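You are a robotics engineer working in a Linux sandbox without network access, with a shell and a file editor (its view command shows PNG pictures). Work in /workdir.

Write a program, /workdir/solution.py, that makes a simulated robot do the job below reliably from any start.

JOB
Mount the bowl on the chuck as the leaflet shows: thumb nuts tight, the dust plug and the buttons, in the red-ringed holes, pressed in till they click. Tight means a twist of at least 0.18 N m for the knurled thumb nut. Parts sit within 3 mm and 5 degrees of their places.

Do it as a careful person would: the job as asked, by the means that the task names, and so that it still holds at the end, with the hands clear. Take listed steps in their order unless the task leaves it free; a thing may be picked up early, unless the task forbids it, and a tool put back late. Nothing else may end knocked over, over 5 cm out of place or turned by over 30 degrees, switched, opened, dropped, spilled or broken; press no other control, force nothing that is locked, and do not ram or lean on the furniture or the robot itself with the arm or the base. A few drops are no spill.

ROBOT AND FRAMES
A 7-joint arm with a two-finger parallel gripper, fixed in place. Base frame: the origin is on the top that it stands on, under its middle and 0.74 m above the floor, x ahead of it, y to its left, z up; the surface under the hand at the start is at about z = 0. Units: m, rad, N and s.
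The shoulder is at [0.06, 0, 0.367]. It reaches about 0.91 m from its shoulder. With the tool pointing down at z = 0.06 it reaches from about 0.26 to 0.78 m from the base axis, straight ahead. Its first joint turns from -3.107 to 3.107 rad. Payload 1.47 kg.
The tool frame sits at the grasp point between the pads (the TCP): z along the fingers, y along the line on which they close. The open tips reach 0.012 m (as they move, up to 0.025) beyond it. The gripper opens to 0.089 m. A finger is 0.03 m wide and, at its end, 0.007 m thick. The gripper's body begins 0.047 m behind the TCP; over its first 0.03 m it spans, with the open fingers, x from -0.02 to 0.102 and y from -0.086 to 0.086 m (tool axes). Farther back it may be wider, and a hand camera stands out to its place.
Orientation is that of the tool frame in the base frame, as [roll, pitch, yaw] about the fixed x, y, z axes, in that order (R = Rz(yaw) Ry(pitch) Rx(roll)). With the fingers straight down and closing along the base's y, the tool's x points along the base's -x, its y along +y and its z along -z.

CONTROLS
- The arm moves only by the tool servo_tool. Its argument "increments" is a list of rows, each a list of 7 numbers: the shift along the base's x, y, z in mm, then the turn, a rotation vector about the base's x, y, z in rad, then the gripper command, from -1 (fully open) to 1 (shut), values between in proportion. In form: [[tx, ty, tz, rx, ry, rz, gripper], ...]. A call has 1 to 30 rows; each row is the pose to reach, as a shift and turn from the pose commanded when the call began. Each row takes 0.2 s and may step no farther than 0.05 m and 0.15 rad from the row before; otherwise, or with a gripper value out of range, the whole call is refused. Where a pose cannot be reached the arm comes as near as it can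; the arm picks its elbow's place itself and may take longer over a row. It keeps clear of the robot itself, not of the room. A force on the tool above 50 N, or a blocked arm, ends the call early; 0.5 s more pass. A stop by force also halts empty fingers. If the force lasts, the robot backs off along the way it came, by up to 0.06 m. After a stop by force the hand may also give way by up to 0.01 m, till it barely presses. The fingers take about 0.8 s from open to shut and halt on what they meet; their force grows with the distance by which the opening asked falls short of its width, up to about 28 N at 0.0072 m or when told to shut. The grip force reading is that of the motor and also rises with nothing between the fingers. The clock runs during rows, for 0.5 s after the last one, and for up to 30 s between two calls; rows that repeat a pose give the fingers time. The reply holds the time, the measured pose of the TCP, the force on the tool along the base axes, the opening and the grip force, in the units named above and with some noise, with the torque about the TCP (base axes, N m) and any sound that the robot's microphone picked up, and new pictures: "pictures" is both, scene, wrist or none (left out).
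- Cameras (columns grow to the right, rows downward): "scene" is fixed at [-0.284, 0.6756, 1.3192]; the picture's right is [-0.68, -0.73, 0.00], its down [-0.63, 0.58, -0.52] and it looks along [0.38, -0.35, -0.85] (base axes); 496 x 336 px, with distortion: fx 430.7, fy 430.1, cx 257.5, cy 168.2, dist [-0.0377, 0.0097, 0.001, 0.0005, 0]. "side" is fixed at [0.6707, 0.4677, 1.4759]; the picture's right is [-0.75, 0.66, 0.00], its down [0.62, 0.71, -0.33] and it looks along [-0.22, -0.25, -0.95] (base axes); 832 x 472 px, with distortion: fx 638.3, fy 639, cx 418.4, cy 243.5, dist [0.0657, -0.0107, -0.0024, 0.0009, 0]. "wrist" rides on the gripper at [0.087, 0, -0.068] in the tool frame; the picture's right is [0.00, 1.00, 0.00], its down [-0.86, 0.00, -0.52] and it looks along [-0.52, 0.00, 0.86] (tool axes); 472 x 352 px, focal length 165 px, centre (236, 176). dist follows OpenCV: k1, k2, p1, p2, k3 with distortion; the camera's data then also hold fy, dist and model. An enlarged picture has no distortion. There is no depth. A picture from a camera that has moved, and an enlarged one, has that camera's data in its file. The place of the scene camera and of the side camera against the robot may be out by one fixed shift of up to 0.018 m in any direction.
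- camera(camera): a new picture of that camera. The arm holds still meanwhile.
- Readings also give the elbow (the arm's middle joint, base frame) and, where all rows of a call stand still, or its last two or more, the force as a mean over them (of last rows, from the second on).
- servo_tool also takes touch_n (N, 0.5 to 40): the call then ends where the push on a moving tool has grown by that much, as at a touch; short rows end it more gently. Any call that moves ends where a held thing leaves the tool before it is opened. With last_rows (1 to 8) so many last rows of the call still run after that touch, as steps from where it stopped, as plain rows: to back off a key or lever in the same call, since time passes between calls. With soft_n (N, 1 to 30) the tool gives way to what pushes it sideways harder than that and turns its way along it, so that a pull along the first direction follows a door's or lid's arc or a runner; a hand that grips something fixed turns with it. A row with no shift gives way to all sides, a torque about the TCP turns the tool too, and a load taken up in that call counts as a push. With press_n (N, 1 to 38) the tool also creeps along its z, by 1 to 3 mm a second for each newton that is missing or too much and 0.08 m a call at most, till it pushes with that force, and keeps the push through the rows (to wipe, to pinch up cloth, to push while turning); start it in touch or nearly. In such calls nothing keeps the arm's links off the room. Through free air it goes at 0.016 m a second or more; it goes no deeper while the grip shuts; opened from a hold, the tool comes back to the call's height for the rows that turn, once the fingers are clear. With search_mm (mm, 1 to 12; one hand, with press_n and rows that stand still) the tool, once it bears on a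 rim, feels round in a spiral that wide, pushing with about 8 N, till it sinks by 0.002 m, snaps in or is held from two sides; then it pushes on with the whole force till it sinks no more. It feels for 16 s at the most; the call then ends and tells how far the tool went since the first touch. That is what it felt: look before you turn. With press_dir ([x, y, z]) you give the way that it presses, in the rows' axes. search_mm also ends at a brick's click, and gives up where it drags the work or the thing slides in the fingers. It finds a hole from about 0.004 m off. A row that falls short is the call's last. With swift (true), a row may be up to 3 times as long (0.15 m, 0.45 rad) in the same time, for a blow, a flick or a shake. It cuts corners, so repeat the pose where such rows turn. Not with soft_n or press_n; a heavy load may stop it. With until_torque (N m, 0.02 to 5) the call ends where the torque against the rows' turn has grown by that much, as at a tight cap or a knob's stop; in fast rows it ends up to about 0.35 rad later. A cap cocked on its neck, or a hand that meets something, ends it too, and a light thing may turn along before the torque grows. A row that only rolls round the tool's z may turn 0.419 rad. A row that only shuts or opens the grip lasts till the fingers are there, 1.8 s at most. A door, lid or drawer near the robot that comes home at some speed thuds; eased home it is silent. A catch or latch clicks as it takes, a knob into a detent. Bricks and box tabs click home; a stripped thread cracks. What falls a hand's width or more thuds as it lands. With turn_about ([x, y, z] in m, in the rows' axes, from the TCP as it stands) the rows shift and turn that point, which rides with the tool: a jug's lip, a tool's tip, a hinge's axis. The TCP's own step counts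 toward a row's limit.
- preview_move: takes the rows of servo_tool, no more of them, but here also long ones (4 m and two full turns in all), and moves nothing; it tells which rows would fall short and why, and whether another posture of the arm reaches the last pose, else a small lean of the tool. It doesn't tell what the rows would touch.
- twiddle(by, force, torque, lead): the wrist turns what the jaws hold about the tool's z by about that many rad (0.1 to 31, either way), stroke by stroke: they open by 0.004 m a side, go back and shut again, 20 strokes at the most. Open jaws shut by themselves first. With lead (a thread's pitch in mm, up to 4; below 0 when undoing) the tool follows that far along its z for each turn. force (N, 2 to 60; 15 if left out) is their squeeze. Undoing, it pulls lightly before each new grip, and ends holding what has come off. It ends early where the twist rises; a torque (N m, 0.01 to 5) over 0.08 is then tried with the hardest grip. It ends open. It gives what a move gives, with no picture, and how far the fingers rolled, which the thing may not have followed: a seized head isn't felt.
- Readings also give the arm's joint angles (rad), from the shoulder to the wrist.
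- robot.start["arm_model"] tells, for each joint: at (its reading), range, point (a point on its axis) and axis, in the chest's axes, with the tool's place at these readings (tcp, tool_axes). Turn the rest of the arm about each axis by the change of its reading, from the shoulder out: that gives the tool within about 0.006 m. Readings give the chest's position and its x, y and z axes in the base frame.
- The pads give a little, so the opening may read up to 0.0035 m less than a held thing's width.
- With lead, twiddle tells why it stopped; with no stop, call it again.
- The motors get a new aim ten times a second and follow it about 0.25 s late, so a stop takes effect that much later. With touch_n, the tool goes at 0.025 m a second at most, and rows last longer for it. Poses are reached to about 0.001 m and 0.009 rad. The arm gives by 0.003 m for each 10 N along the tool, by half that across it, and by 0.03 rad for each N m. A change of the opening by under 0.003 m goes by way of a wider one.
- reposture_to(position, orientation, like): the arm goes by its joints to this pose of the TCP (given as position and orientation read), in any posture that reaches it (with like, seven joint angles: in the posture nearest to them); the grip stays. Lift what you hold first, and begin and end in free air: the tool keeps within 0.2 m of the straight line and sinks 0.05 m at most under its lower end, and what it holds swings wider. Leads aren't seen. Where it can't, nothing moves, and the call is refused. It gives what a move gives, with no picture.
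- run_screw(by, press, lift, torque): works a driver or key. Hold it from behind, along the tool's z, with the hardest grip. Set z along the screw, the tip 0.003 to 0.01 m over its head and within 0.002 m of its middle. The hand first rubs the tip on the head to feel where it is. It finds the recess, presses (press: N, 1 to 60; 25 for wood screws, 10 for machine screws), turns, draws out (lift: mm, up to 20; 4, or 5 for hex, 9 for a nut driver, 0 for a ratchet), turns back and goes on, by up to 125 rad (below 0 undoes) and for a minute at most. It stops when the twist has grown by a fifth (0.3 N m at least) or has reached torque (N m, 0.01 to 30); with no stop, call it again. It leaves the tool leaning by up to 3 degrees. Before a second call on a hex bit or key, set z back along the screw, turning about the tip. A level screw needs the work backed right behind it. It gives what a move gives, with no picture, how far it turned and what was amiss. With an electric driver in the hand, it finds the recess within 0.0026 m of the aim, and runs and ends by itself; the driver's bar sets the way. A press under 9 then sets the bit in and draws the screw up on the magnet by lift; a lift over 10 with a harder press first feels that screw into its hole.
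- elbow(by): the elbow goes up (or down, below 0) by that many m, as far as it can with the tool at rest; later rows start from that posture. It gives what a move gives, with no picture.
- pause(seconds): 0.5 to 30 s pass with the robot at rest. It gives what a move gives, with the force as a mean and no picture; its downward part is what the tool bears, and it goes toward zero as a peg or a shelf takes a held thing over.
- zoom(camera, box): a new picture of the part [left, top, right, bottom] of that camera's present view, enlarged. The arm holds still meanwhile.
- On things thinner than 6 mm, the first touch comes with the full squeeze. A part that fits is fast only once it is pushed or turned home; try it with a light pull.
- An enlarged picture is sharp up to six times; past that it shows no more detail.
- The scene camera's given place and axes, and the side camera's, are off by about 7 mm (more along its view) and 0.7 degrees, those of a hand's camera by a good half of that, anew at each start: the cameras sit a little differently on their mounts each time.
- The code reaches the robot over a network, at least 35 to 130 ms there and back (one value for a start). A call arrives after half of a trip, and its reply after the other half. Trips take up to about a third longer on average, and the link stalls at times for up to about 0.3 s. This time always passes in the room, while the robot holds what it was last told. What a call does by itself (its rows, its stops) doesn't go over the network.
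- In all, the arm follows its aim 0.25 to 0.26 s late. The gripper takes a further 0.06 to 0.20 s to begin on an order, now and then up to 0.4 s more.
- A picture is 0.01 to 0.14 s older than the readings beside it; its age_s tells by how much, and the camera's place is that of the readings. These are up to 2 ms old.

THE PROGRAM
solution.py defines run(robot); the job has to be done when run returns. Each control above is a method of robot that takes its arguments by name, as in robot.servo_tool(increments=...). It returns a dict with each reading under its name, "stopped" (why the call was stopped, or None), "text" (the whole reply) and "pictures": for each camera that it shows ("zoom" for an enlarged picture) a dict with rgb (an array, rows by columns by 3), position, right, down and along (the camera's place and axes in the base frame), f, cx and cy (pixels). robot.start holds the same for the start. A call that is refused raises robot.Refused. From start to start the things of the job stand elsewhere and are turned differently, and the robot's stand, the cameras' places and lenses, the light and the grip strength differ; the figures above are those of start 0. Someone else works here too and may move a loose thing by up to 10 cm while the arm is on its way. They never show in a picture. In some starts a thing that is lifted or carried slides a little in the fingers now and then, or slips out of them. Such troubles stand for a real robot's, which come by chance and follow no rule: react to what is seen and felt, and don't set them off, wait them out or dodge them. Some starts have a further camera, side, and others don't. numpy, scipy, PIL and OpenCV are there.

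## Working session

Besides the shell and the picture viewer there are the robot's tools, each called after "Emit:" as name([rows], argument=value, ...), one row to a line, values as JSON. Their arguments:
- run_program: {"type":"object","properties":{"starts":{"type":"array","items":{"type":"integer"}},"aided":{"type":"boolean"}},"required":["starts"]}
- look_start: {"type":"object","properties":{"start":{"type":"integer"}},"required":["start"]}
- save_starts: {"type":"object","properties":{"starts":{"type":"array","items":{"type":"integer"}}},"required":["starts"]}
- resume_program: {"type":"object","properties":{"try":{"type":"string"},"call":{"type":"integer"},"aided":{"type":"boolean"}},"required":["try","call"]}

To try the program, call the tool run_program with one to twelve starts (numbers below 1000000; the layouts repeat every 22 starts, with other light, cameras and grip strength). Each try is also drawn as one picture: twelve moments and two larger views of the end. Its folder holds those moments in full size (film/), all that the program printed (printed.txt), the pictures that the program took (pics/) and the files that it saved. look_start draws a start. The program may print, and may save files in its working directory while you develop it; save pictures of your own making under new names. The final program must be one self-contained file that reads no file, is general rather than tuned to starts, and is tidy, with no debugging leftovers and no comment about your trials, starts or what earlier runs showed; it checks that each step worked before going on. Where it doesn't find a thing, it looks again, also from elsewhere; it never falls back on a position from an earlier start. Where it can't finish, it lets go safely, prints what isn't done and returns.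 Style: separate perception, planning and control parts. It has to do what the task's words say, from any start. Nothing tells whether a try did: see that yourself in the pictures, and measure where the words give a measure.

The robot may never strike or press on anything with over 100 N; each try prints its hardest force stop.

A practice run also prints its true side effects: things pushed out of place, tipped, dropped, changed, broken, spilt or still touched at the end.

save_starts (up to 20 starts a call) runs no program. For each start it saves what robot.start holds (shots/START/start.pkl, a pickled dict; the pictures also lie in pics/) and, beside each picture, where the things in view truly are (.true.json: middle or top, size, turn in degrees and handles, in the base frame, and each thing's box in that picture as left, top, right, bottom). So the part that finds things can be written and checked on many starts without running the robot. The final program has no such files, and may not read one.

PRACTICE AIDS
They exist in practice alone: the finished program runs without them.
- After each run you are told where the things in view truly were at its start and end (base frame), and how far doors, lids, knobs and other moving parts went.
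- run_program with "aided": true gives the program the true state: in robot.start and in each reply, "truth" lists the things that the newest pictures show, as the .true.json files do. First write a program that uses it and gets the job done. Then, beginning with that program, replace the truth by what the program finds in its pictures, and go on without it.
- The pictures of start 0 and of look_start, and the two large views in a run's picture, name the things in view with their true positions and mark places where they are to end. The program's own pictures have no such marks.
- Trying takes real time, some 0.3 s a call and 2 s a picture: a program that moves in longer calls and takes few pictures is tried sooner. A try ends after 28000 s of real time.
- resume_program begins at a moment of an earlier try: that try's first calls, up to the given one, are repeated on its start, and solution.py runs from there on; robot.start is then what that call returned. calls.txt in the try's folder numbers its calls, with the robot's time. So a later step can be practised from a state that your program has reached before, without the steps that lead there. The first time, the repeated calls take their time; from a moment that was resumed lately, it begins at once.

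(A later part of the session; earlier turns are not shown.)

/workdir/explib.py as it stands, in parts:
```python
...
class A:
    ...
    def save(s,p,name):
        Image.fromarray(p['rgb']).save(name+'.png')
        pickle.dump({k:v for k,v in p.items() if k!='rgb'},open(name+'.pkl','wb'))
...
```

Emit:
run_program(starts=[0])

```text
start 0: the program ran to its end; ended at 46 s after 49 calls; force stops 0; side effects: none; picture: runs/006_start0/film.png
truly, at the start (base frame, m): bowl jaw middle [0.204, 0.254, 0.005], turned -17.0 degrees; bowl jaw middle [0.185, 0.52, 0.005], turned 105.0 degrees; bowl jaw middle [0.435, 0.308, 0.005], turned 25.0 degrees; bowl jaw middle [0.383, 0.496, 0.005], turned 95.0 degrees; upturned cherry bowl middle [0.497, -0.313, 0.035], turned -35.0 degrees; red dust plug middle [-0.014, -0.23, 0.02], turned 70.0 degrees; knurled thumb nut middle [0.478, 0.127, 0.009], turned -75.0 degrees; rubber button middle [0.337, -0.069, 0.015], turned -163.0 degrees; rubber button middle [0.506, 0.011, 0.015], turned -42.0 degrees; knurled thumb nut middle [0.53, 0.07, 0.009], turned -31.0 degrees; rubber button middle [0.205, -0.433, 0.015], turned 33.0 degrees; knurled thumb nut middle [0.491, -0.064, 0.009], turned -159.0 degrees; rubber button middle [0.145, -0.051, 0.015], turned 46.0 degrees; rubber button middle [0.407, -0.122, 0.015], turned -85.0 degrees; knurled thumb nut middle [0.557, 0.006, 0.009], turned 42.0 degrees; rubber button middle [0.159, -0.22, 0.015], turned -168.0 degrees
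truly, at the end (base frame, m): bowl jaw middle [0.204, 0.254, 0.005], turned -17.0 degrees; bowl jaw middle [0.185, 0.52, 0.005], turned 105.0 degrees; bowl jaw middle [0.435, 0.308, 0.005], turned 25.0 degrees; bowl jaw middle [0.383, 0.496, 0.005], turned 95.0 degrees; upturned cherry bowl middle [0.497, -0.313, 0.035], turned -35.0 degrees; red dust plug middle [-0.014, -0.23, 0.02], turned 70.0 degrees; knurled thumb nut middle [0.478, 0.127, 0.009], turned -75.0 degrees; rubber button middle [0.337, -0.069, 0.015], turned -163.0 degrees; rubber button middle [0.506, 0.011, 0.015], turned -42.0 degrees; knurled thumb nut middle [0.53, 0.07, 0.009], turned -31.0 degrees; rubber button middle [0.165, -0.381, 0.015], turned -69.0 degrees; rubber button middle [0.205, -0.433, 0.015], turned 33.0 degrees; knurled thumb nut middle [0.491, -0.064, 0.009], turned -159.0 degrees; rubber button middle [0.145, -0.051, 0.015], turned 46.0 degrees; rubber button middle [0.407, -0.122, 0.015], turned -85.0 degrees; knurled thumb nut middle [0.557, 0.006, 0.009], turned 42.0 degrees
clock: 6.1
position: [0.4003, 0.0659, 0.2502]
orientation: [3.142, 0.002, -3.138]
force: [-0.3, 0.4, 0.2]
moment: [0.01, -0.04, -0.03]
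grip_width: 0.0889
grip_force: 0.0
joint angles: [-1.436, -1.609, 1.154, 2.461, 1.264, 1.857, 2.346]
elbow: [0.0647, 0.2989, 0.3761]
chest position: [0.0, 0.0001, 0.3668]
chest axes: [[1.0, 0.0, 0.0], [0.0, 1.0, 0.0], [0.0, 0.0, 1.0]]
{'stopped': None, 'text': "would fall short: row 1 (row 1: the arm would meet the robot's body; short by 0.201 m and 0.0 rad; no clear posture reaches the last pose from here)", 'would fall short': "row 1 (row 1: the arm would meet the robot's body; short by 0.201 m and 0.0 rad; no clear posture reaches the last pose from here)", 'pictures': {}}
would fall short: row 1 (row 1: the arm would meet the robot's body; short by 0.065 m and 0.489 rad; no clear posture reaches the last pose from here; it does with the tool turned by [-0.157, 0.087, 0.192] rad about the base axes)
would fall short: row 1 (row 1: the arm would meet the robot's body; short by 0.018 m and 0.052 rad; no clear posture reaches the last pose from here; it does with the tool turned by [-0.017, 0.227, 0.14] rad about the base axes)
would fall short: row 1 (row 1: the arm can't take that pose from this posture; short by 0.078 m and 0.0 rad; another posture of the arm reaches the last pose)
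[0.3477, 0.0666, 0.1992] [3.142, 0.004, -3.138] [-1.204, -1.686, 1.265, 2.691, 1.347, 1.805, 2.377]
[0.3376, 0.0871, 0.219] [3.141, 0.0, -2.342] [-1.115, -1.613, 1.199, 2.681, 1.251, 1.772, 1.663]
[0.3193, 0.066, 0.18] [3.138, 0.002, -1.545] [-1.059, -1.651, 1.319, 2.796, 1.36, 1.735, 0.824]
[0.2816, 0.1003, 0.251] [3.138, -0.004, -0.74] [-0.922, -1.689, 1.016, 2.766, 1.084, 1.876, 0.15]
[0.3161, 0.1256, 0.2203] [-3.142, -0.402, -1.546] [-0.843, -1.693, 1.318, 2.55, 1.038, 1.689, 1.223]
[0.3984, 0.067, 0.1995] [3.138, -0.501, -3.136] [-1.751, -1.557, 1.388, 2.077, 1.107, 2.093, 2.32]
[0.3394, 0.0455, 0.2214] [3.134, 0.003, 2.346] [-1.332, -1.84, 1.154, 2.693, 1.316, 1.99, 3.058]
[0.3387, 0.0454, 0.2197] [-3.138, 0.0, 2.304] [-1.422, -2.023, 1.117, 2.681, 1.372, 2.173, 3.06]
[0.3386, 0.0441, 0.221] [-3.138, -0.002, 2.295] [-1.431, -2.014, 1.112, 2.679, 1.363, 2.171, 3.06]
[0.3404, 0.0526, 0.2145] [-3.105, 0.005, 2.344] [-1.388, -2.018, 1.143, 2.658, 1.37, 2.152, 3.061]
[0.339, 0.0317, 0.2539] [2.953, -0.201, 2.367] [-1.606, -1.632, 1.037, 2.639, 1.241, 2.126, 2.829]
dict_keys(['stopped', 'text', 'taken', 'pictures'])
```

```bash
cd /workdir; cat > kin0.py <<'EOF'
import pickle,numpy as np
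from scipy.spatial.transform import Rotation as Rot
np.set_printoptions(precision=4,suppress=True,linewidth=150)
def chain(m,q,chest):
    R=np.eye(3); t=np.zeros(3); pts=[];axs=[]
    for a,p,d in zip(m['axis'],m['point'],np.array(q)-m['at']):
        a=np.array(a)/np.linalg.norm(a); p=np.array(p)
        pts.append(R@p+t+chest); axs.append(R@a)
        Q=Rot.from_rotvec(a*d).as_matrix()
        t=R@(p-Q@p)+t; R=R@Q
    return np.array(pts),np.array(axs),R@m['tcp']+t+chest,R@np.array(m['tool_axes']).T
if __name__=='__main__':
  for s in (0,14):
    st=pickle.load(open(f'shots/{s}/start.pkl','rb')); m=st['arm_model']
    P,A,t,R=chain(m,np.zeros(7),np.array(st['chest position']))
    print(np.c_[P,A]);print(t);print(R)
  for s in range(20):
    st=pickle.load(open(f'shots/{s}/start.pkl','rb'));print(s,st['joint angles'],st['orientation'],st['elbow'])
  st=pickle.load(open(f'shots/0/start.pkl','rb')); m=st['arm_model']
  for k in range(11):
    r=pickle.load(open(f'runs/006_start0/cr{k}.pkl','rb'))
  print(r)
EOF
python3 kin0.py
```

```text
[[ 0.06    0.0001  0.3668  0.      0.      1.    ]
 [ 0.06    0.0001  0.3668 -0.      1.      0.    ]
 [ 0.06    0.0001  0.6599  0.     -0.      1.    ]
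 [ 0.1125  0.0001  0.6598  0.      1.     -0.    ]
 [ 0.0351  0.0001  1.0023  0.      0.0001  1.    ]
 [ 0.0351  0.0001  1.0023  0.      1.     -0.0001]
 [-0.041   0.0002  1.0993  0.0001  0.0001  1.    ]]
[-0.041   0.0002  1.2491]
[[-1.      0.      0.0001]
 [-0.     -1.      0.0001]
 [ 0.0001  0.0001  1.    ]]
[[ 0.0599 -0.0001  0.3668  0.      0.      1.    ]
 [ 0.0599 -0.0001  0.3668 -0.      1.      0.    ]
 [ 0.0599 -0.0001  0.6599  0.      0.      1.    ]
 [ 0.1124 -0.0001  0.6598 -0.0001  1.     -0.0001]
 [ 0.0348 -0.0001  1.0023 -0.      0.0001  1.    ]
 [ 0.0348 -0.0001  1.0023 -0.0002  1.     -0.    ]
 [-0.0412 -0.0001  1.0993 -0.0001  0.      1.    ]]
[-0.0412 -0.0001  1.2491]
[[-1.      0.0002 -0.0001]
 [-0.0002 -1.      0.    ]
 [-0.0001  0.      1.    ]]
0 [1.628, -0.585, -1.161, 2.26, -0.574, 1.203, -2.374] [3.142, 0.0, 3.141] [0.1184, -0.1419, 0.6263]
1 [1.627, -0.702, -1.281, 2.046, -0.681, 1.384, -2.564] [-3.142, 0.0, -3.141] [0.121, -0.1738, 0.6009]
2 [-0.983, -0.389, 0.079, 2.253, 0.031, 1.278, 2.224] [3.141, 0.0, 3.141] [0.0303, 0.0518, 0.6559]
3 [-0.935, -0.244, 0.361, 2.131, 0.091, 1.239, 2.527] [-3.141, 0.0, 3.142] [0.0585, 0.0283, 0.6658]
4 [-1.691, -0.922, 1.199, 2.222, 0.848, 1.435, 2.295] [3.141, 0.0, 3.142] [0.1354, 0.2172, 0.5607]
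5 [1.51, -0.593, -1.225, 2.311, -0.618, 1.14, -2.503] [3.141, 0.0, 3.142] [0.0986, -0.1515, 0.6206]
6 [1.517, -0.74, -1.225, 2.276, -0.73, 1.262, -2.477] [3.141, 0.0, 3.14] [0.097, -0.1846, 0.5939]
7 [1.497, 1.082, -1.963, 2.203, 0.953, 1.566, 2.339] [3.141, 0.0, 3.141] [0.1289, 0.2437, 0.5238]
8 [-0.627, -0.075, 0.143, 2.147, 0.012, 1.07, 2.651] [3.141, 0.0, -3.141] [0.0866, -0.0104, 0.6608]
9 [-1.672, -0.827, 1.1, 2.108, 0.717, 1.51, 2.342] [-3.141, 0.0, 3.141] [0.1269, 0.1947, 0.5824]
10 [0.885, -0.225, -0.267, 2.105, -0.063, 1.255, -2.499] [3.142, 0.0, -3.142] [0.0613, -0.0229, 0.6638]
11 [1.215, -0.634, -0.77, 2.3, -0.436, 1.347, -2.487] [-3.141, 0.0, 3.141] [0.045, -0.1454, 0.6264]
12 [0.443, 0.01, 0.112, 1.847, -0.002, 1.285, -2.587] [3.141, 0.0, -3.14] [0.1097, 0.0315, 0.6554]
13 [1.607, -0.538, -1.192, 2.3, -0.555, 1.126, -2.409] [-3.141, 0.0, -3.141] [0.1121, -0.1327, 0.6281]
14 [1.216, -0.021, 0.11, 1.962, 0.002, 1.199, -1.815] [3.142, 0.0, 3.142] [0.0701, 0.0431, 0.6612]
15 [1.564, -0.597, -1.197, 2.288, -0.604, 1.171, -2.443] [-3.141, 0.0, -3.142] [0.1074, -0.1503, 0.6216]
16 [-1.686, -0.916, 1.169, 2.192, 0.826, 1.468, 2.306] [-3.141, 0.0, 3.142] [0.1327, 0.2157, 0.5627]
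17 [1.583, -0.716, -1.096, 2.257, -0.648, 1.323, -2.347] [3.141, 0.0, 3.141] [0.1113, -0.1746, 0.606]
18 [-1.412, -0.347, 0.084, 2.435, 0.033, 1.052, 1.791] [-3.142, 0.0, 3.142] [0.0556, 0.0493, 0.6603]
19 [-0.379, -0.037, -0.195, 1.887, -0.007, 1.29, 2.569] [3.141, 0.0, -3.141] [0.0927, -0.0227, 0.6626]
{'stopped': None, 'text': 'taken', 'taken': ''}
```

```bash
cd /workdir; cat > geo.py <<'EOF'
import pickle,numpy as np,cv2
from PIL import Image
np.set_printoptions(precision=4,suppress=True,linewidth=150)
def load(n):
    c=pickle.load(open(n+'.pkl','rb')); c['rgb']=np.array(Image.open(n+'.png').convert('RGB')); return c
def proj(c,X):
    d=np.asarray(X,float)-c['position']
    z=d@c['along']; x=d@c['right']/z; y=d@c['down']/z
    if 'dist' in c:
        k1,k2,p1,p2,k3=c['dist']; r2=x*x+y*y; s=1+k1*r2+k2*r2**2+k3*r2**3
        x,y=x*s+2*p1*x*y+p2*(r2+2*x*x),y*s+p1*(r2+2*y*y)+2*p2*x*y
    return np.stack([c['cx']+c['f']*x,c['cy']+c.get('fy',c['f'])*y],-1)
def ray(c,uv):
    uv=np.asarray(uv,float)
    return c['along']+((uv[...,0]-c['cx'])/c['f'])[...,None]*c['right']+((uv[...,1]-c['cy'])/c['f'])[...,None]*c['down']
def back(c,uv,z):
    d=ray(c,uv); return c['position']+d*((z-c['position'][2])/d[...,2])[...,None]
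def rect(c,ctr,half,res,z,yaw=0):
    n=int(2*half/res); g=(np.arange(n)+.5)*res-half
    a,b=np.meshgrid(g,-g); cs,sn=np.cos(yaw),np.sin(yaw)
    X=np.stack([ctr[0]+cs*a-sn*b,ctr[1]+sn*a+cs*b,np.full_like(a,z)],-1)
    uv=(proj(c,X)-.5).astype(np.float32)
    return cv2.remap(c['rgb'],uv[...,0],uv[...,1],cv2.INTER_CUBIC)
EOF
python3 - <<'EOF'
from geo import *
ims=[]
for s,cam in [(0,'side'),(1,'side'),(4,'scene'),(15,'scene'),(12,'scene'),(6,'scene')]:
    c=pickle.load(open(f'shots/{s}/start.pkl','rb'))['pictures'][cam]
    im=rect(c,(0,0),0.3,0.001,0.1)
    im=np.ascontiguousarray(np.clip(im*1.6,0,255).astype(np.uint8))
    for k in range(0,600,50):
        cv2.line(im,(k,0),(k,600),(0,255,0) if k==300 else (0,110,0),1); cv2.line(im,(0,k),(600,k),(0,255,0) if k==300 else (0,110,0),1)
    ims.append(im)
Image.fromarray(np.vstack([np.hstack(ims[:3]),np.hstack(ims[3:])])).save('tmp/m.png')
EOF
```

```text
(no output)
```

View /workdir/tmp/m.png

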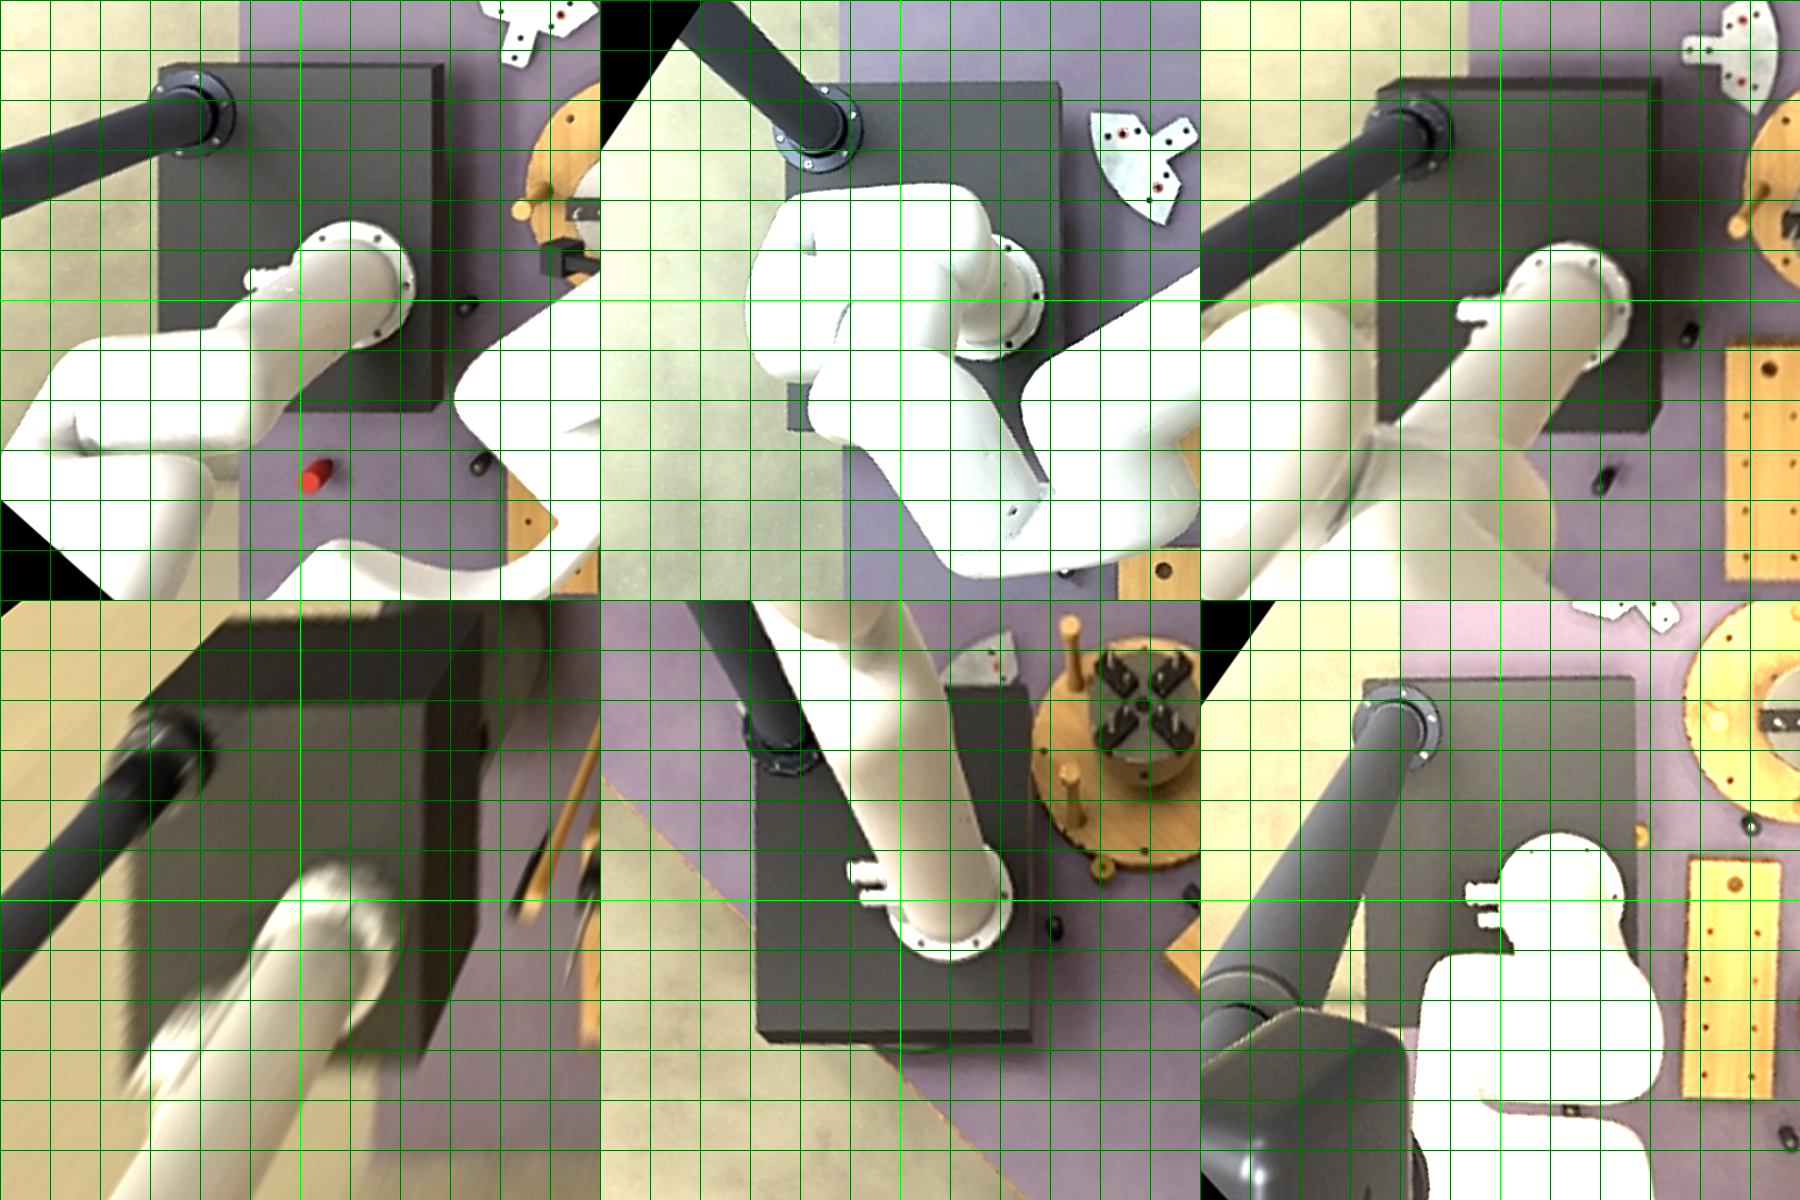

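```bash
cd /workdir; cat > ba0.py <<'EOF'
from geo import *
from scipy.optimize import least_squares
from scipy.spatial.transform import Rotation as Rot
d='runs/006_start0/'
views=[load(d+'cz%d'%k) for k in range(11)]
def dark_dot(c,X,z,half=0.014,res=0.0002):
    im=rect(c,X,half,res,z).astype(float).mean(2)
    if (im==0).mean()>0.02: return None
    bg=np.median(im); lo=np.percentile(im,1)
    m=(im<(bg+lo)/2).astype(np.uint8)
    n,lab,st,cen=cv2.connectedComponentsWithStats(m)
    best=None
    for i in range(1,n):
        dia=2*np.sqrt(st[i,4]/np.pi)*res
        if 0.005<dia<0.011 and abs(st[i,2]-st[i,3])<8 and st[i,4]>0.7*st[i,2]*st[i,3]:
            p=np.array([X[0]+(cen[i,0]+.5)*res-half,X[1]-(cen[i,1]+.5)*res+half,z]); best=(p,dia)
    return best
if __name__=='__main__':
    ims=[rect(views[k],(0.318,0.066),0.15,0.0006,0.018) for k in (0,2,3,5,6,10)]
    Image.fromarray(np.vstack([np.hstack(ims[:3]),np.hstack(ims[3:])])).save('tmp/m.png')
EOF
python3 ba0.py
```

```text
(no output)
```

View /workdir/tmp/m.png

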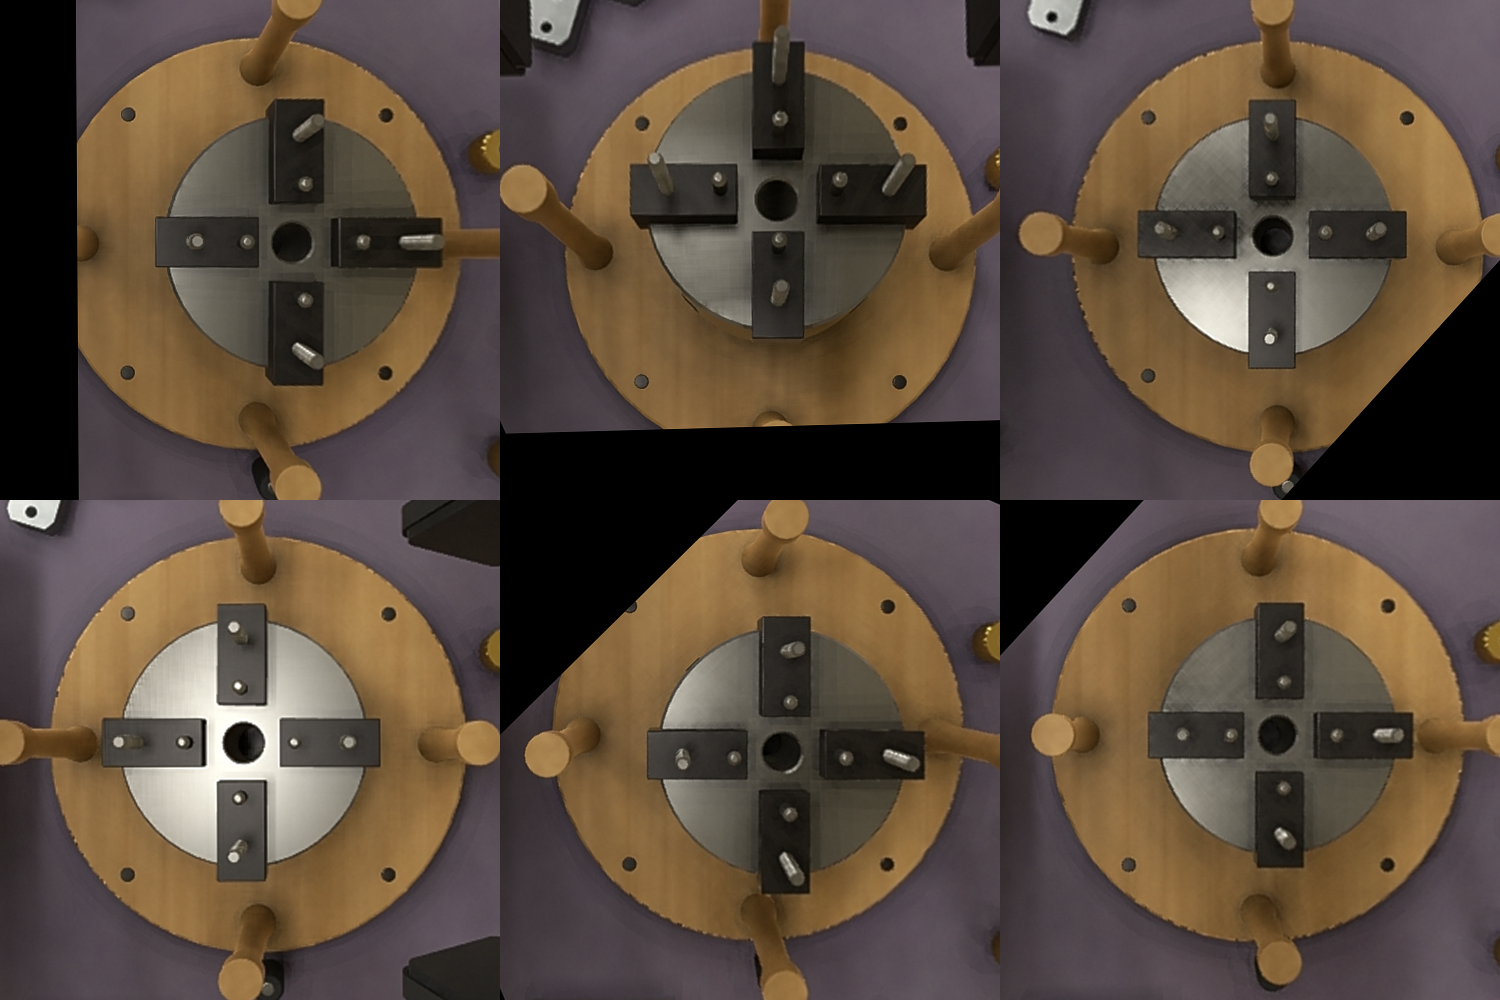

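```bash
cd /workdir; cat > ba1.py <<'EOF'
from ba0 import *
def corrected(c,x):
    c=dict(c); B=np.array([c['right'],c['down'],c['along']]).T
    U,_,Vt=np.linalg.svd(B); B=U@Vt
    c['position']=c['position']+B@x[:3]
    B=B@Rot.from_rotvec(x[3:6]).as_matrix()
    c['right'],c['down'],c['along']=B.T
    if len(x)>6: c['f']=c['f']*(1+x[6])
    return c
obs=[]
C=np.array([0.326,0.070])
for k,c in enumerate(views):
    for i in range(4):
        a=np.pi/4+i*np.pi/2; X=C+0.11*np.array([np.cos(a),np.sin(a)])
        r=dark_dot(c,X,0.018)
        if r: obs.append((k,i,proj(c,r[0])))
print(len(obs))
def res(x,usef):
    h=x[:7] if usef else x[:6]; P=x[7:].reshape(4,3)
    return np.concatenate([proj(corrected(views[k],h),P[i])-uv for k,i,uv in obs]+[x[:7]*0.1])
x0=np.r_[np.zeros(7),np.array([[*(C+0.11*np.array([np.cos(a),np.sin(a)])),0.018] for a in np.pi/4+np.arange(4)*np.pi/2]).ravel()]
for usef in (1,0):
    s=least_squares(res,x0,args=(usef,),loss='soft_l1',f_scale=0.3,x_scale=0.001)
    P=s.x[7:].reshape(4,3)
    if __name__=='__main__':
        print('he',s.x[:7],'rms',np.sqrt(np.mean(s.fun**2)));print(P,P.mean(0),np.linalg.norm(P-P.mean(0),axis=1))
        cov=np.linalg.inv(s.jac.T@s.jac)*np.mean(s.fun**2); print('sd',np.sqrt(np.diag(cov))[:10])
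HE=s.x[:6]; CC=P.mean(0); YAW=np.mean([(np.arctan2(*(p-CC)[1::-1])-np.pi/4-i*np.pi/2+np.pi)%(2*np.pi)-np.pi for i,p in enumerate(P)])
if __name__=='__main__':
    print(YAW); print(s.fun[:-7].reshape(-1,2).T)
EOF
python3 ba1.py
```

```text
35
he [ 0.0011  0.0054  0.0037 -0.0008  0.0029 -0.0041 -0.0034] rms 0.08901383896098865
[[ 0.4066  0.1492  0.0171]
 [ 0.2508  0.1489  0.017 ]
 [ 0.2513 -0.0069  0.0167]
 [ 0.4071 -0.0065  0.0164]] [0.329  0.0712 0.0168] [0.1101 0.1102 0.1101 0.1102]
sd [0.0002 0.0002 0.0003 0.0006 0.0006 0.0005 0.0011 0.0001 0.0001 0.0002]
he [ 0.0013  0.0055  0.0029 -0.0005  0.0022 -0.0039  0.    ] rms 0.09523783477827132
[[ 0.4065  0.1491  0.0172]
 [ 0.2508  0.149   0.0168]
 [ 0.2513 -0.0069  0.0167]
 [ 0.4071 -0.0066  0.0162]] [0.3289 0.0712 0.0167] [0.11   0.1102 0.1101 0.1102]
sd [0.0002 0.0002 0.0002 0.0006 0.0006 0.0006 0.9524 0.0001 0.0001 0.0002]
0.002484286715273676
[[ 0.0699  0.0296  0.1362  0.1138 -0.0632 -0.0212 -0.0604  0.0918 -0.097   0.0652  0.0666 -0.0362  0.0639 -0.0689 -0.0167 -0.0457  0.0417  0.1366
   0.0032  0.0805  0.0356  0.0654 -0.0482 -0.1567 -0.0087  0.2195  0.0217  0.1412 -0.126  -0.2462 -0.1591 -0.0825 -0.1221 -0.0757 -0.0772]
 [ 0.0783  0.0031  0.2801 -0.0437  0.0365 -0.0336 -0.0526 -0.01    0.0323  0.1018  0.0495  0.0355 -0.0209 -0.2168 -0.172  -0.1555  0.0377  0.0631
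   0.0904 -0.0286 -0.0963 -0.1237 -0.0287  0.0603  0.0447 -0.024  -0.0762  0.0728 -0.1    -0.1016 -0.0967  0.1938  0.0053  0.0442  0.1277]]
```

```bash
cd /workdir; cat > meas1.py <<'EOF'
from ba1 import *
V=[corrected(c,HE) for c in views[:7]]+[corrected(load('runs/005_start0/cz%d'%k),HE) for k in range(4)]
def sweep(V,ctr,half,zs,res=0.0003):
    out=[]
    for z in zs:
        E=[]
        for c in V:
            im=rect(c,ctr,half,res,z).astype(np.float32).mean(2)
            if (im==0).mean()>0: continue
            im=cv2.GaussianBlur(np.log(im+10),(0,0),1)
            g=np.hypot(cv2.Sobel(im,5,1,0),cv2.Sobel(im,5,0,1)); g-=g.mean(); E.append(g/np.linalg.norm(g))
        out.append(np.linalg.norm(np.mean(E,0)))
    return zs[int(np.argmax(out))],max(out)
if __name__=='__main__':
    zs=np.arange(0.05,0.11,0.0005)
    print('hole',sweep(V,CC[:2],0.013,zs))
    for a in np.arange(4)*np.pi/2:
        u=np.array([np.cos(a),np.sin(a)])
        print('slide end',sweep(V,CC[:2]+0.06*u+0.008*np.array([-u[1],u[0]]),0.008,zs),'post',sweep(V,CC[:2]+0.105*u,0.013,zs),'pin',sweep(V,CC[:2]+0.026*u,0.004,zs),'stud',sweep(V,CC[:2]+0.047*u,0.004,zs))
    ims=[]
    for z in (0.066,0.076,0.084,0.1):
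        A=np.array([rect(c,CC[:2],0.12,0.0004,z,YAW) for c in V]).astype(float); A[A==0]=np.nan
        ims.append(np.nan_to_num(np.nanmedian(A,0)*1.5).clip(0,255).astype(np.uint8))
    Image.fromarray(np.vstack([np.hstack(ims[:2]),np.hstack(ims[2:])])).save('tmp/m.png')
    J=[corrected(load('runs/006_start0/jz%d'%k),HE) for k in range(3)]
    print(sweep(J,(0.383,0.496),0.04,np.arange(0.005,0.015,0.0001)))
    ims=[rect(c,(0.383,0.496),0.08,0.0002,0.01,np.radians(95)) for c in J[:2]]
    Image.fromarray(np.hstack(ims)).save('tmp/m2.png')
EOF
python3 meas1.py 2>&1 | grep -v Warn
```

```text
35
hole (np.float64(0.08050000000000003), np.float32(0.77726054))
slide end (np.float64(0.08850000000000004), np.float32(0.74611247)) post (np.float64(0.08900000000000004), np.float32(0.72347426)) pin (np.float64(0.09650000000000004), np.float32(0.77716774)) stud (np.float64(0.08950000000000004), np.float32(0.5982124))
slide end (np.float64(0.08850000000000004), np.float32(0.6714285)) post (np.float64(0.08900000000000004), np.float32(0.8797951)) pin (np.float64(0.09650000000000004), np.float32(0.78802896)) stud (np.float64(0.10950000000000006), np.float32(0.6200232))
slide end (np.float64(0.08900000000000004), np.float32(0.69464034)) post (np.float64(0.08900000000000004), np.float32(0.9062359)) pin (np.float64(0.09600000000000004), np.float32(0.7661215)) stud (np.float64(0.10950000000000006), np.float32(0.6725946))
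slide end (np.float64(0.08850000000000004), np.float32(0.76276344)) post (np.float64(0.08850000000000004), np.float32(0.70198655)) pin (np.float64(0.09650000000000004), np.float32(0.71410817)) stud (np.float64(0.08950000000000004), np.float32(0.5840156))
(np.float64(0.011300000000000017), np.float32(0.98502773))
```

View /workdir/tmp/m.png

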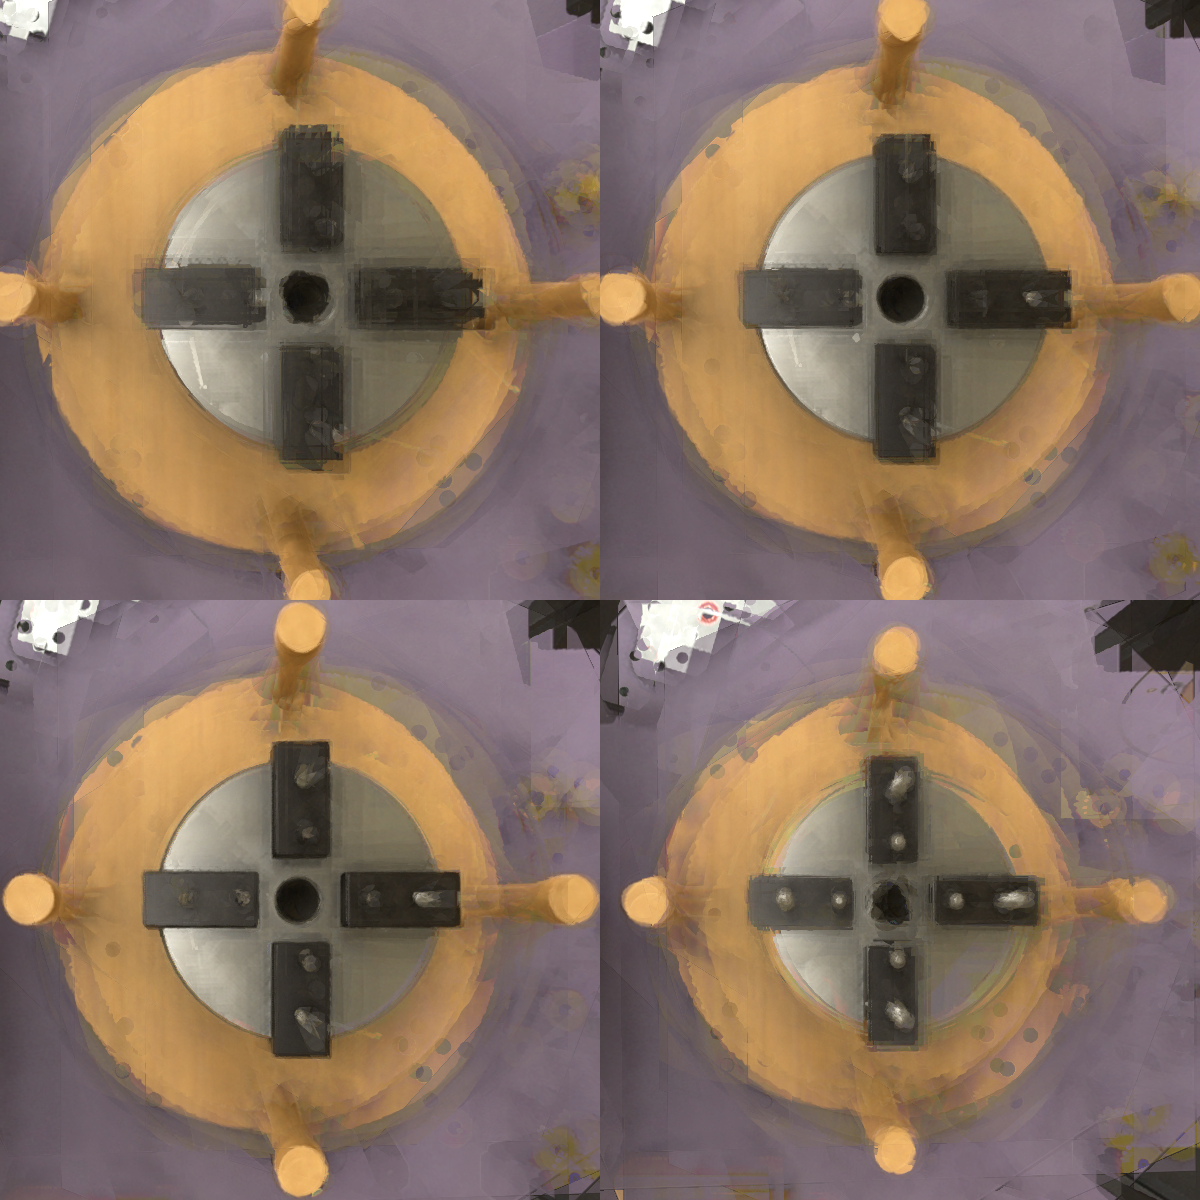

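View /workdir/tmp/m2.png

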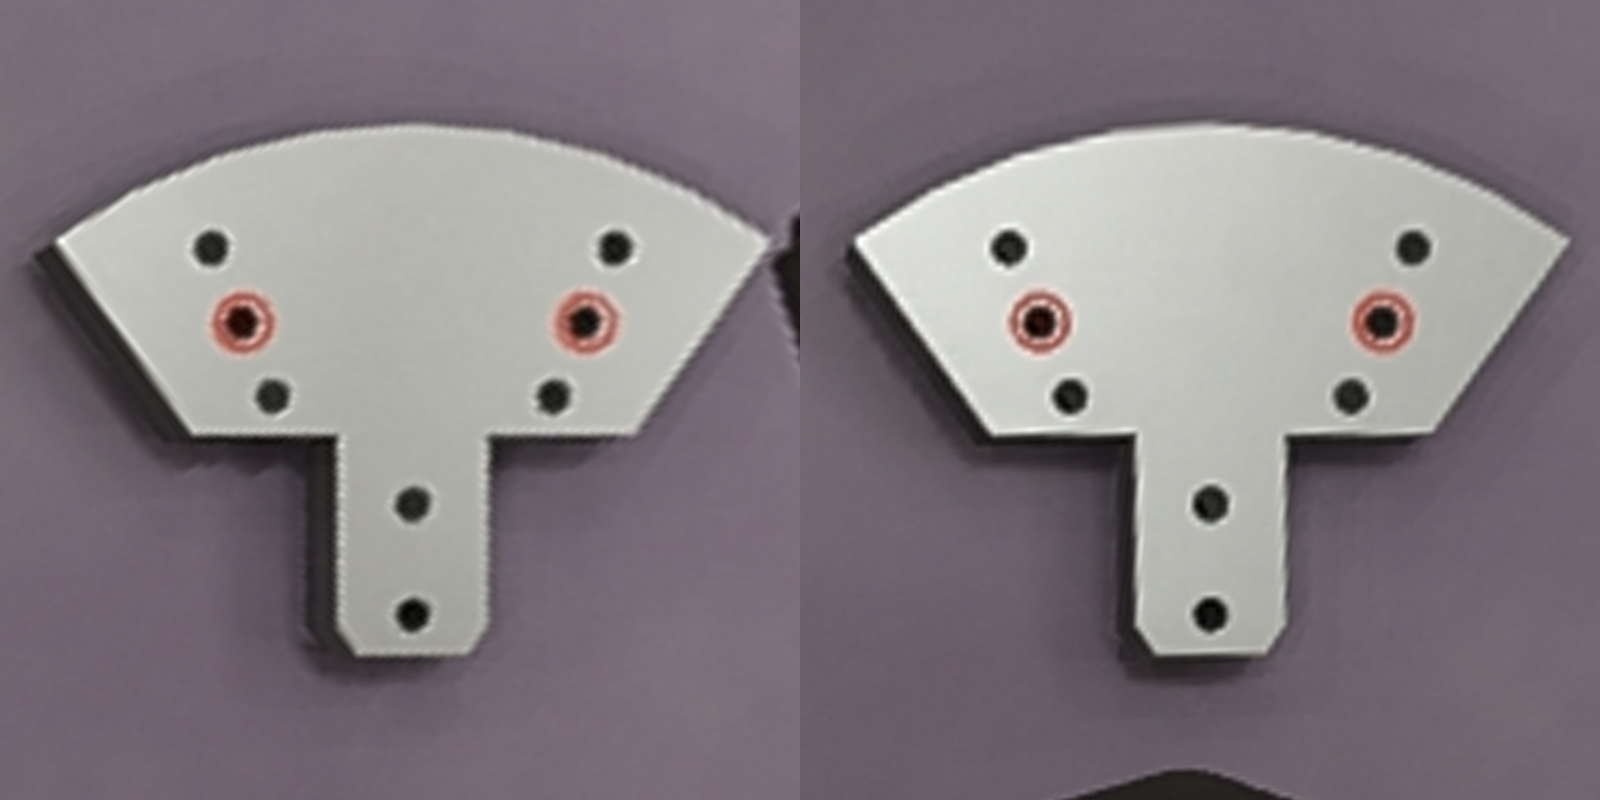

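```bash
cd /workdir; cat > explib.py <<'EOF'
import numpy as np, pickle, cv2
from PIL import Image
from scipy.spatial.transform import Rotation as Rot
np.set_printoptions(precision=4,suppress=True,linewidth=150)
def Rdown(yaw, pitch=0.0):
    return Rot.from_euler('z',yaw).as_matrix()@Rot.from_euler('y',pitch).as_matrix()@np.diag([-1.,1,-1])
def gcmd(w): return float(np.clip(1-2*w/0.0889,-1,1))
class A:
    def __init__(s,robot,g=-1):
        s.r=robot; s.g=g; s.m=robot.start.get('arm_model'); s.note(robot.start)
    def note(s,r):
        s.last=r; s.p=np.array(r['position']); s.R=Rot.from_euler('xyz',r['orientation']).as_matrix(); s.q=np.array(r['joint angles']); return r
    def show(s,tag=''):
        r=s.last; print(tag,{k:v for k,v in r.items() if k not in('text','pictures','truth','elbow','chest position','chest axes','joint angles','clock') and not k.startswith('joints')})
    def fk(s,q):
        m=s.m; R=np.eye(3); t=np.zeros(3); P=[];Ax=[]; ch=np.array([0,0,0.367])
        for a,p,d in zip(m['axis'],m['point'],np.array(q)-m['at']):
            a=np.array(a)/np.linalg.norm(a); p=np.array(p); P.append(R@p+t+ch); Ax.append(R@a)
            Q=Rot.from_rotvec(a*d).as_matrix(); t=R@(p-Q@p)+t; R=R@Q
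        return np.array(P),np.array(Ax),R@m['tcp']+t+ch,R@np.array(m['tool_axes']).T
    def ik(s,p,R):
        w=p-0.25*R[:,2]; az=np.arctan2(w[1],w[0]-.06); psi=np.arctan2(-R[0,1],R[1,1])
        q=np.array([az,0.2,0,1.9,0,1.0,(az-psi+2*np.pi)%(2*np.pi)-np.pi])
        for _ in range(60):
            P,Ax,t,Q=s.fk(q); e=np.r_[p-t,0.3*Rot.from_matrix(R@Q.T).as_rotvec()]
            J=np.r_[np.cross(Ax,t-P).T,0.3*Ax.T]; J[:,2]=0
            q+=np.clip(J.T@np.linalg.solve(J@J.T+1e-4*np.eye(6),e),-.3,.3)
        return q
    def rep(s,p,R):
        p=np.array(p,float); q=s.ik(p,R)
        return s.note(s.r.reposture_to(position=p.tolist(),orientation=Rot.from_matrix(R).as_euler('xyz').tolist(),like=q.tolist()))
    def rows(s,poses,g=None,**kw):
        if g is not None: s.g=g
        rows=[[*map(float,(p-s.p)*1000),*map(float,Rot.from_matrix(R@s.R.T).as_rotvec()),s.g] for p,R in poses]
        r=s.note(s.r.servo_tool(increments=rows,**kw))
        if r['stopped']: print('stopped',r['stopped'])
        return r
    def go(s,p,R=None,g=None,step=0.04,**kw):
        p=np.array(p,float); R=s.R if R is None else R
        d=p-s.p; w=Rot.from_matrix(R@s.R.T).as_rotvec()
        n=int(max(1,np.ceil(np.linalg.norm(d)/step),np.ceil(np.linalg.norm(w)/0.13)))
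        if n>29:
            s.go(s.p+d/2,Rot.from_rotvec(w/2).as_matrix()@s.R,g,step,**kw); return s.go(p,R,g,step,**kw)
        return s.rows([(s.p+d*k/n,Rot.from_rotvec(w*k/n).as_matrix()@s.R) for k in range(1,n+1)],g,**kw)
    def fine(s,p,R,n=3,verbose=False):
        for _ in range(n):
            s.go(p,R); e=(np.array(p)-s.p)*1000; w=Rot.from_matrix(R@s.R.T).as_rotvec()
            if verbose: print('   err',e,w)
            if np.abs(e).max()<0.2 and np.abs(w).max()<0.0025: break
    def travel(s,p,psi,tilt=0,g=None):
        p=np.array(p,float)
        def par(p,psi,t):
            az=np.arctan2(p[1],p[0]-.06); return np.array([az,np.hypot(p[0]-.06,p[1]),p[2],(psi-az)%(2*np.pi),t])
        psi0=np.arctan2(-s.R[0,1],s.R[1,1]); t0=np.arctan2(s.R[2,0],-s.R[2,2])
        a=par(s.p,psi0,t0); b=par(p,psi,tilt); d=b-a
        n=int(np.ceil(max(1,np.hypot(np.hypot(d[0]*max(a[1],b[1]),d[1]),d[2])/0.04,np.hypot(d[0]+d[3],d[4])/0.13)))
        P=[]
        for k in range(1,n+1):
            x=a+d*k/n; P.append((np.array([.06+x[1]*np.cos(x[0]),x[1]*np.sin(x[0]),x[2]]),Rdown(x[0]+x[3],x[4])))
        for i in range(0,n,22): r=s.rows(P[i:i+22],g)
        return r
    def grip(s,g,n=1):
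        s.g=g; return s.note(s.r.servo_tool(increments=[[0,0,0,0,0,0,g]]*n))
    def cam(s,name,cam='wrist'):
        r=s.r.camera(camera=cam); p=r['pictures'][cam]; s.save(p,name); return p
    def save(s,p,name):
        Image.fromarray(p['rgb']).save(name+'.png')
        pickle.dump({k:v for k,v in p.items() if k!='rgb'},open(name+'.pkl','wb'))
    def zoom(s,name,box,cam='wrist'):
        r=s.r.zoom(camera=cam,box=[float(b) for b in box]); p=r['pictures']['zoom']; s.save(p,name); return p
    def wcam(s):
        return dict(position=s.p+s.R@[0.087,0,-0.068],right=s.R@[0,1,0],down=s.R@[-.857,0,-.516],along=s.R@[-.516,0,.857],f=164.7,cx=236,cy=176)
    def zoom_at(s,name,X,z=6,cam='wrist'):
        base=s.wcam() if cam=='wrist' else START[cam]
        u,v=proj(base,X); H,W={'wrist':(352,472),'scene':(336,496),'side':(472,832)}[cam]; w,h=W/z/2,H/z/2
        u=np.clip(u,w,W-w); v=np.clip(v,h,H-h)
        return s.zoom(name,[u-w,v-h,u+w,v+h],cam)
START={}
def proj(c,X):
    d=np.array(X)-c['position']
    return np.array([c['cx']+c['f']*d@c['right']/(d@c['along']),c['cy']+c['f']*d@c['down']/(d@c['along'])])
def tip(w): return 0.055*np.sqrt(1-((w-0.018)/0.11)**2)-0.0299
EOF
cat > exp1.py <<'EOF'
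def run(robot):
    a=A(robot); START.update(robot.start['pictures'])
    C=np.array([0.3289,0.0712,0]); YAW=0.0025
    a.rep([0.35,-0.1,0.25],Rdown(np.pi-0.3)); print(a.q)
    for w in (0.07,0.05,0.04,0.03,0.02,0.0):
        a.grip(gcmd(w)); print(w,a.last['grip_width'],a.last['grip_force'])
    a.grip(gcmd(0.045))
    X=np.array([-0.014,-0.23,0.0]); psi=np.pi/2
    a.travel([-0.014,-0.33,0.2],psi); print(a.p,a.q)
    a.go([-0.014,-0.20,0.2]); print(a.p,a.q)
    a.zoom_at('plug_top',X+[0,0,.02],5)
    a.go(X+[0,0,0.15]); a.go(X+[0,0,0.085]); print(a.p,a.q)
    a.zoom_at('plug_side',X+[0,0,.02],4)
    a.fine(X+[0,0,0.02+tip(.025)],Rdown(psi),verbose=True); print(a.q)
    a.zoom_at('plug_pre',X+[0,0,.02],3)
    a.grip(1); a.show('grip')
    a.go(X+[0,0,0.2],Rdown(psi)); a.show('lift')
    a.zoom_at('plug_held',a.p+[0,0,-.025],3)
    a.travel(C+[0,0,0.2],np.pi); print(a.q)
    a.zoom_at('plug_held2',a.p+[0,0,-.025],3)
    z0=0.080+0.02+tip(.025)
    a.fine(C+[0,0,z0+0.006],Rdown(np.pi),verbose=True)
    a.zoom_at('plug_held3',a.p+[0,0,-.035],3)
    a.go(C+[0,0,z0-0.02],Rdown(np.pi),step=0.002,touch_n=4); a.show('touch'); print(a.p[2]-z0)
    a.note(robot.servo_tool(increments=[[0,0,0,0,0,0,1]]*6,press_n=20)); a.show('press'); print(a.p[2]-z0)
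    a.grip(gcmd(0.04)); a.show('open')
    a.go(C+[0,0,0.16],Rdown(np.pi))
    a.zoom_at('plug_in',C+[0,0,.09],3)
EOF
cat explib.py exp1.py > solution.py
```

```text
(no output)
```

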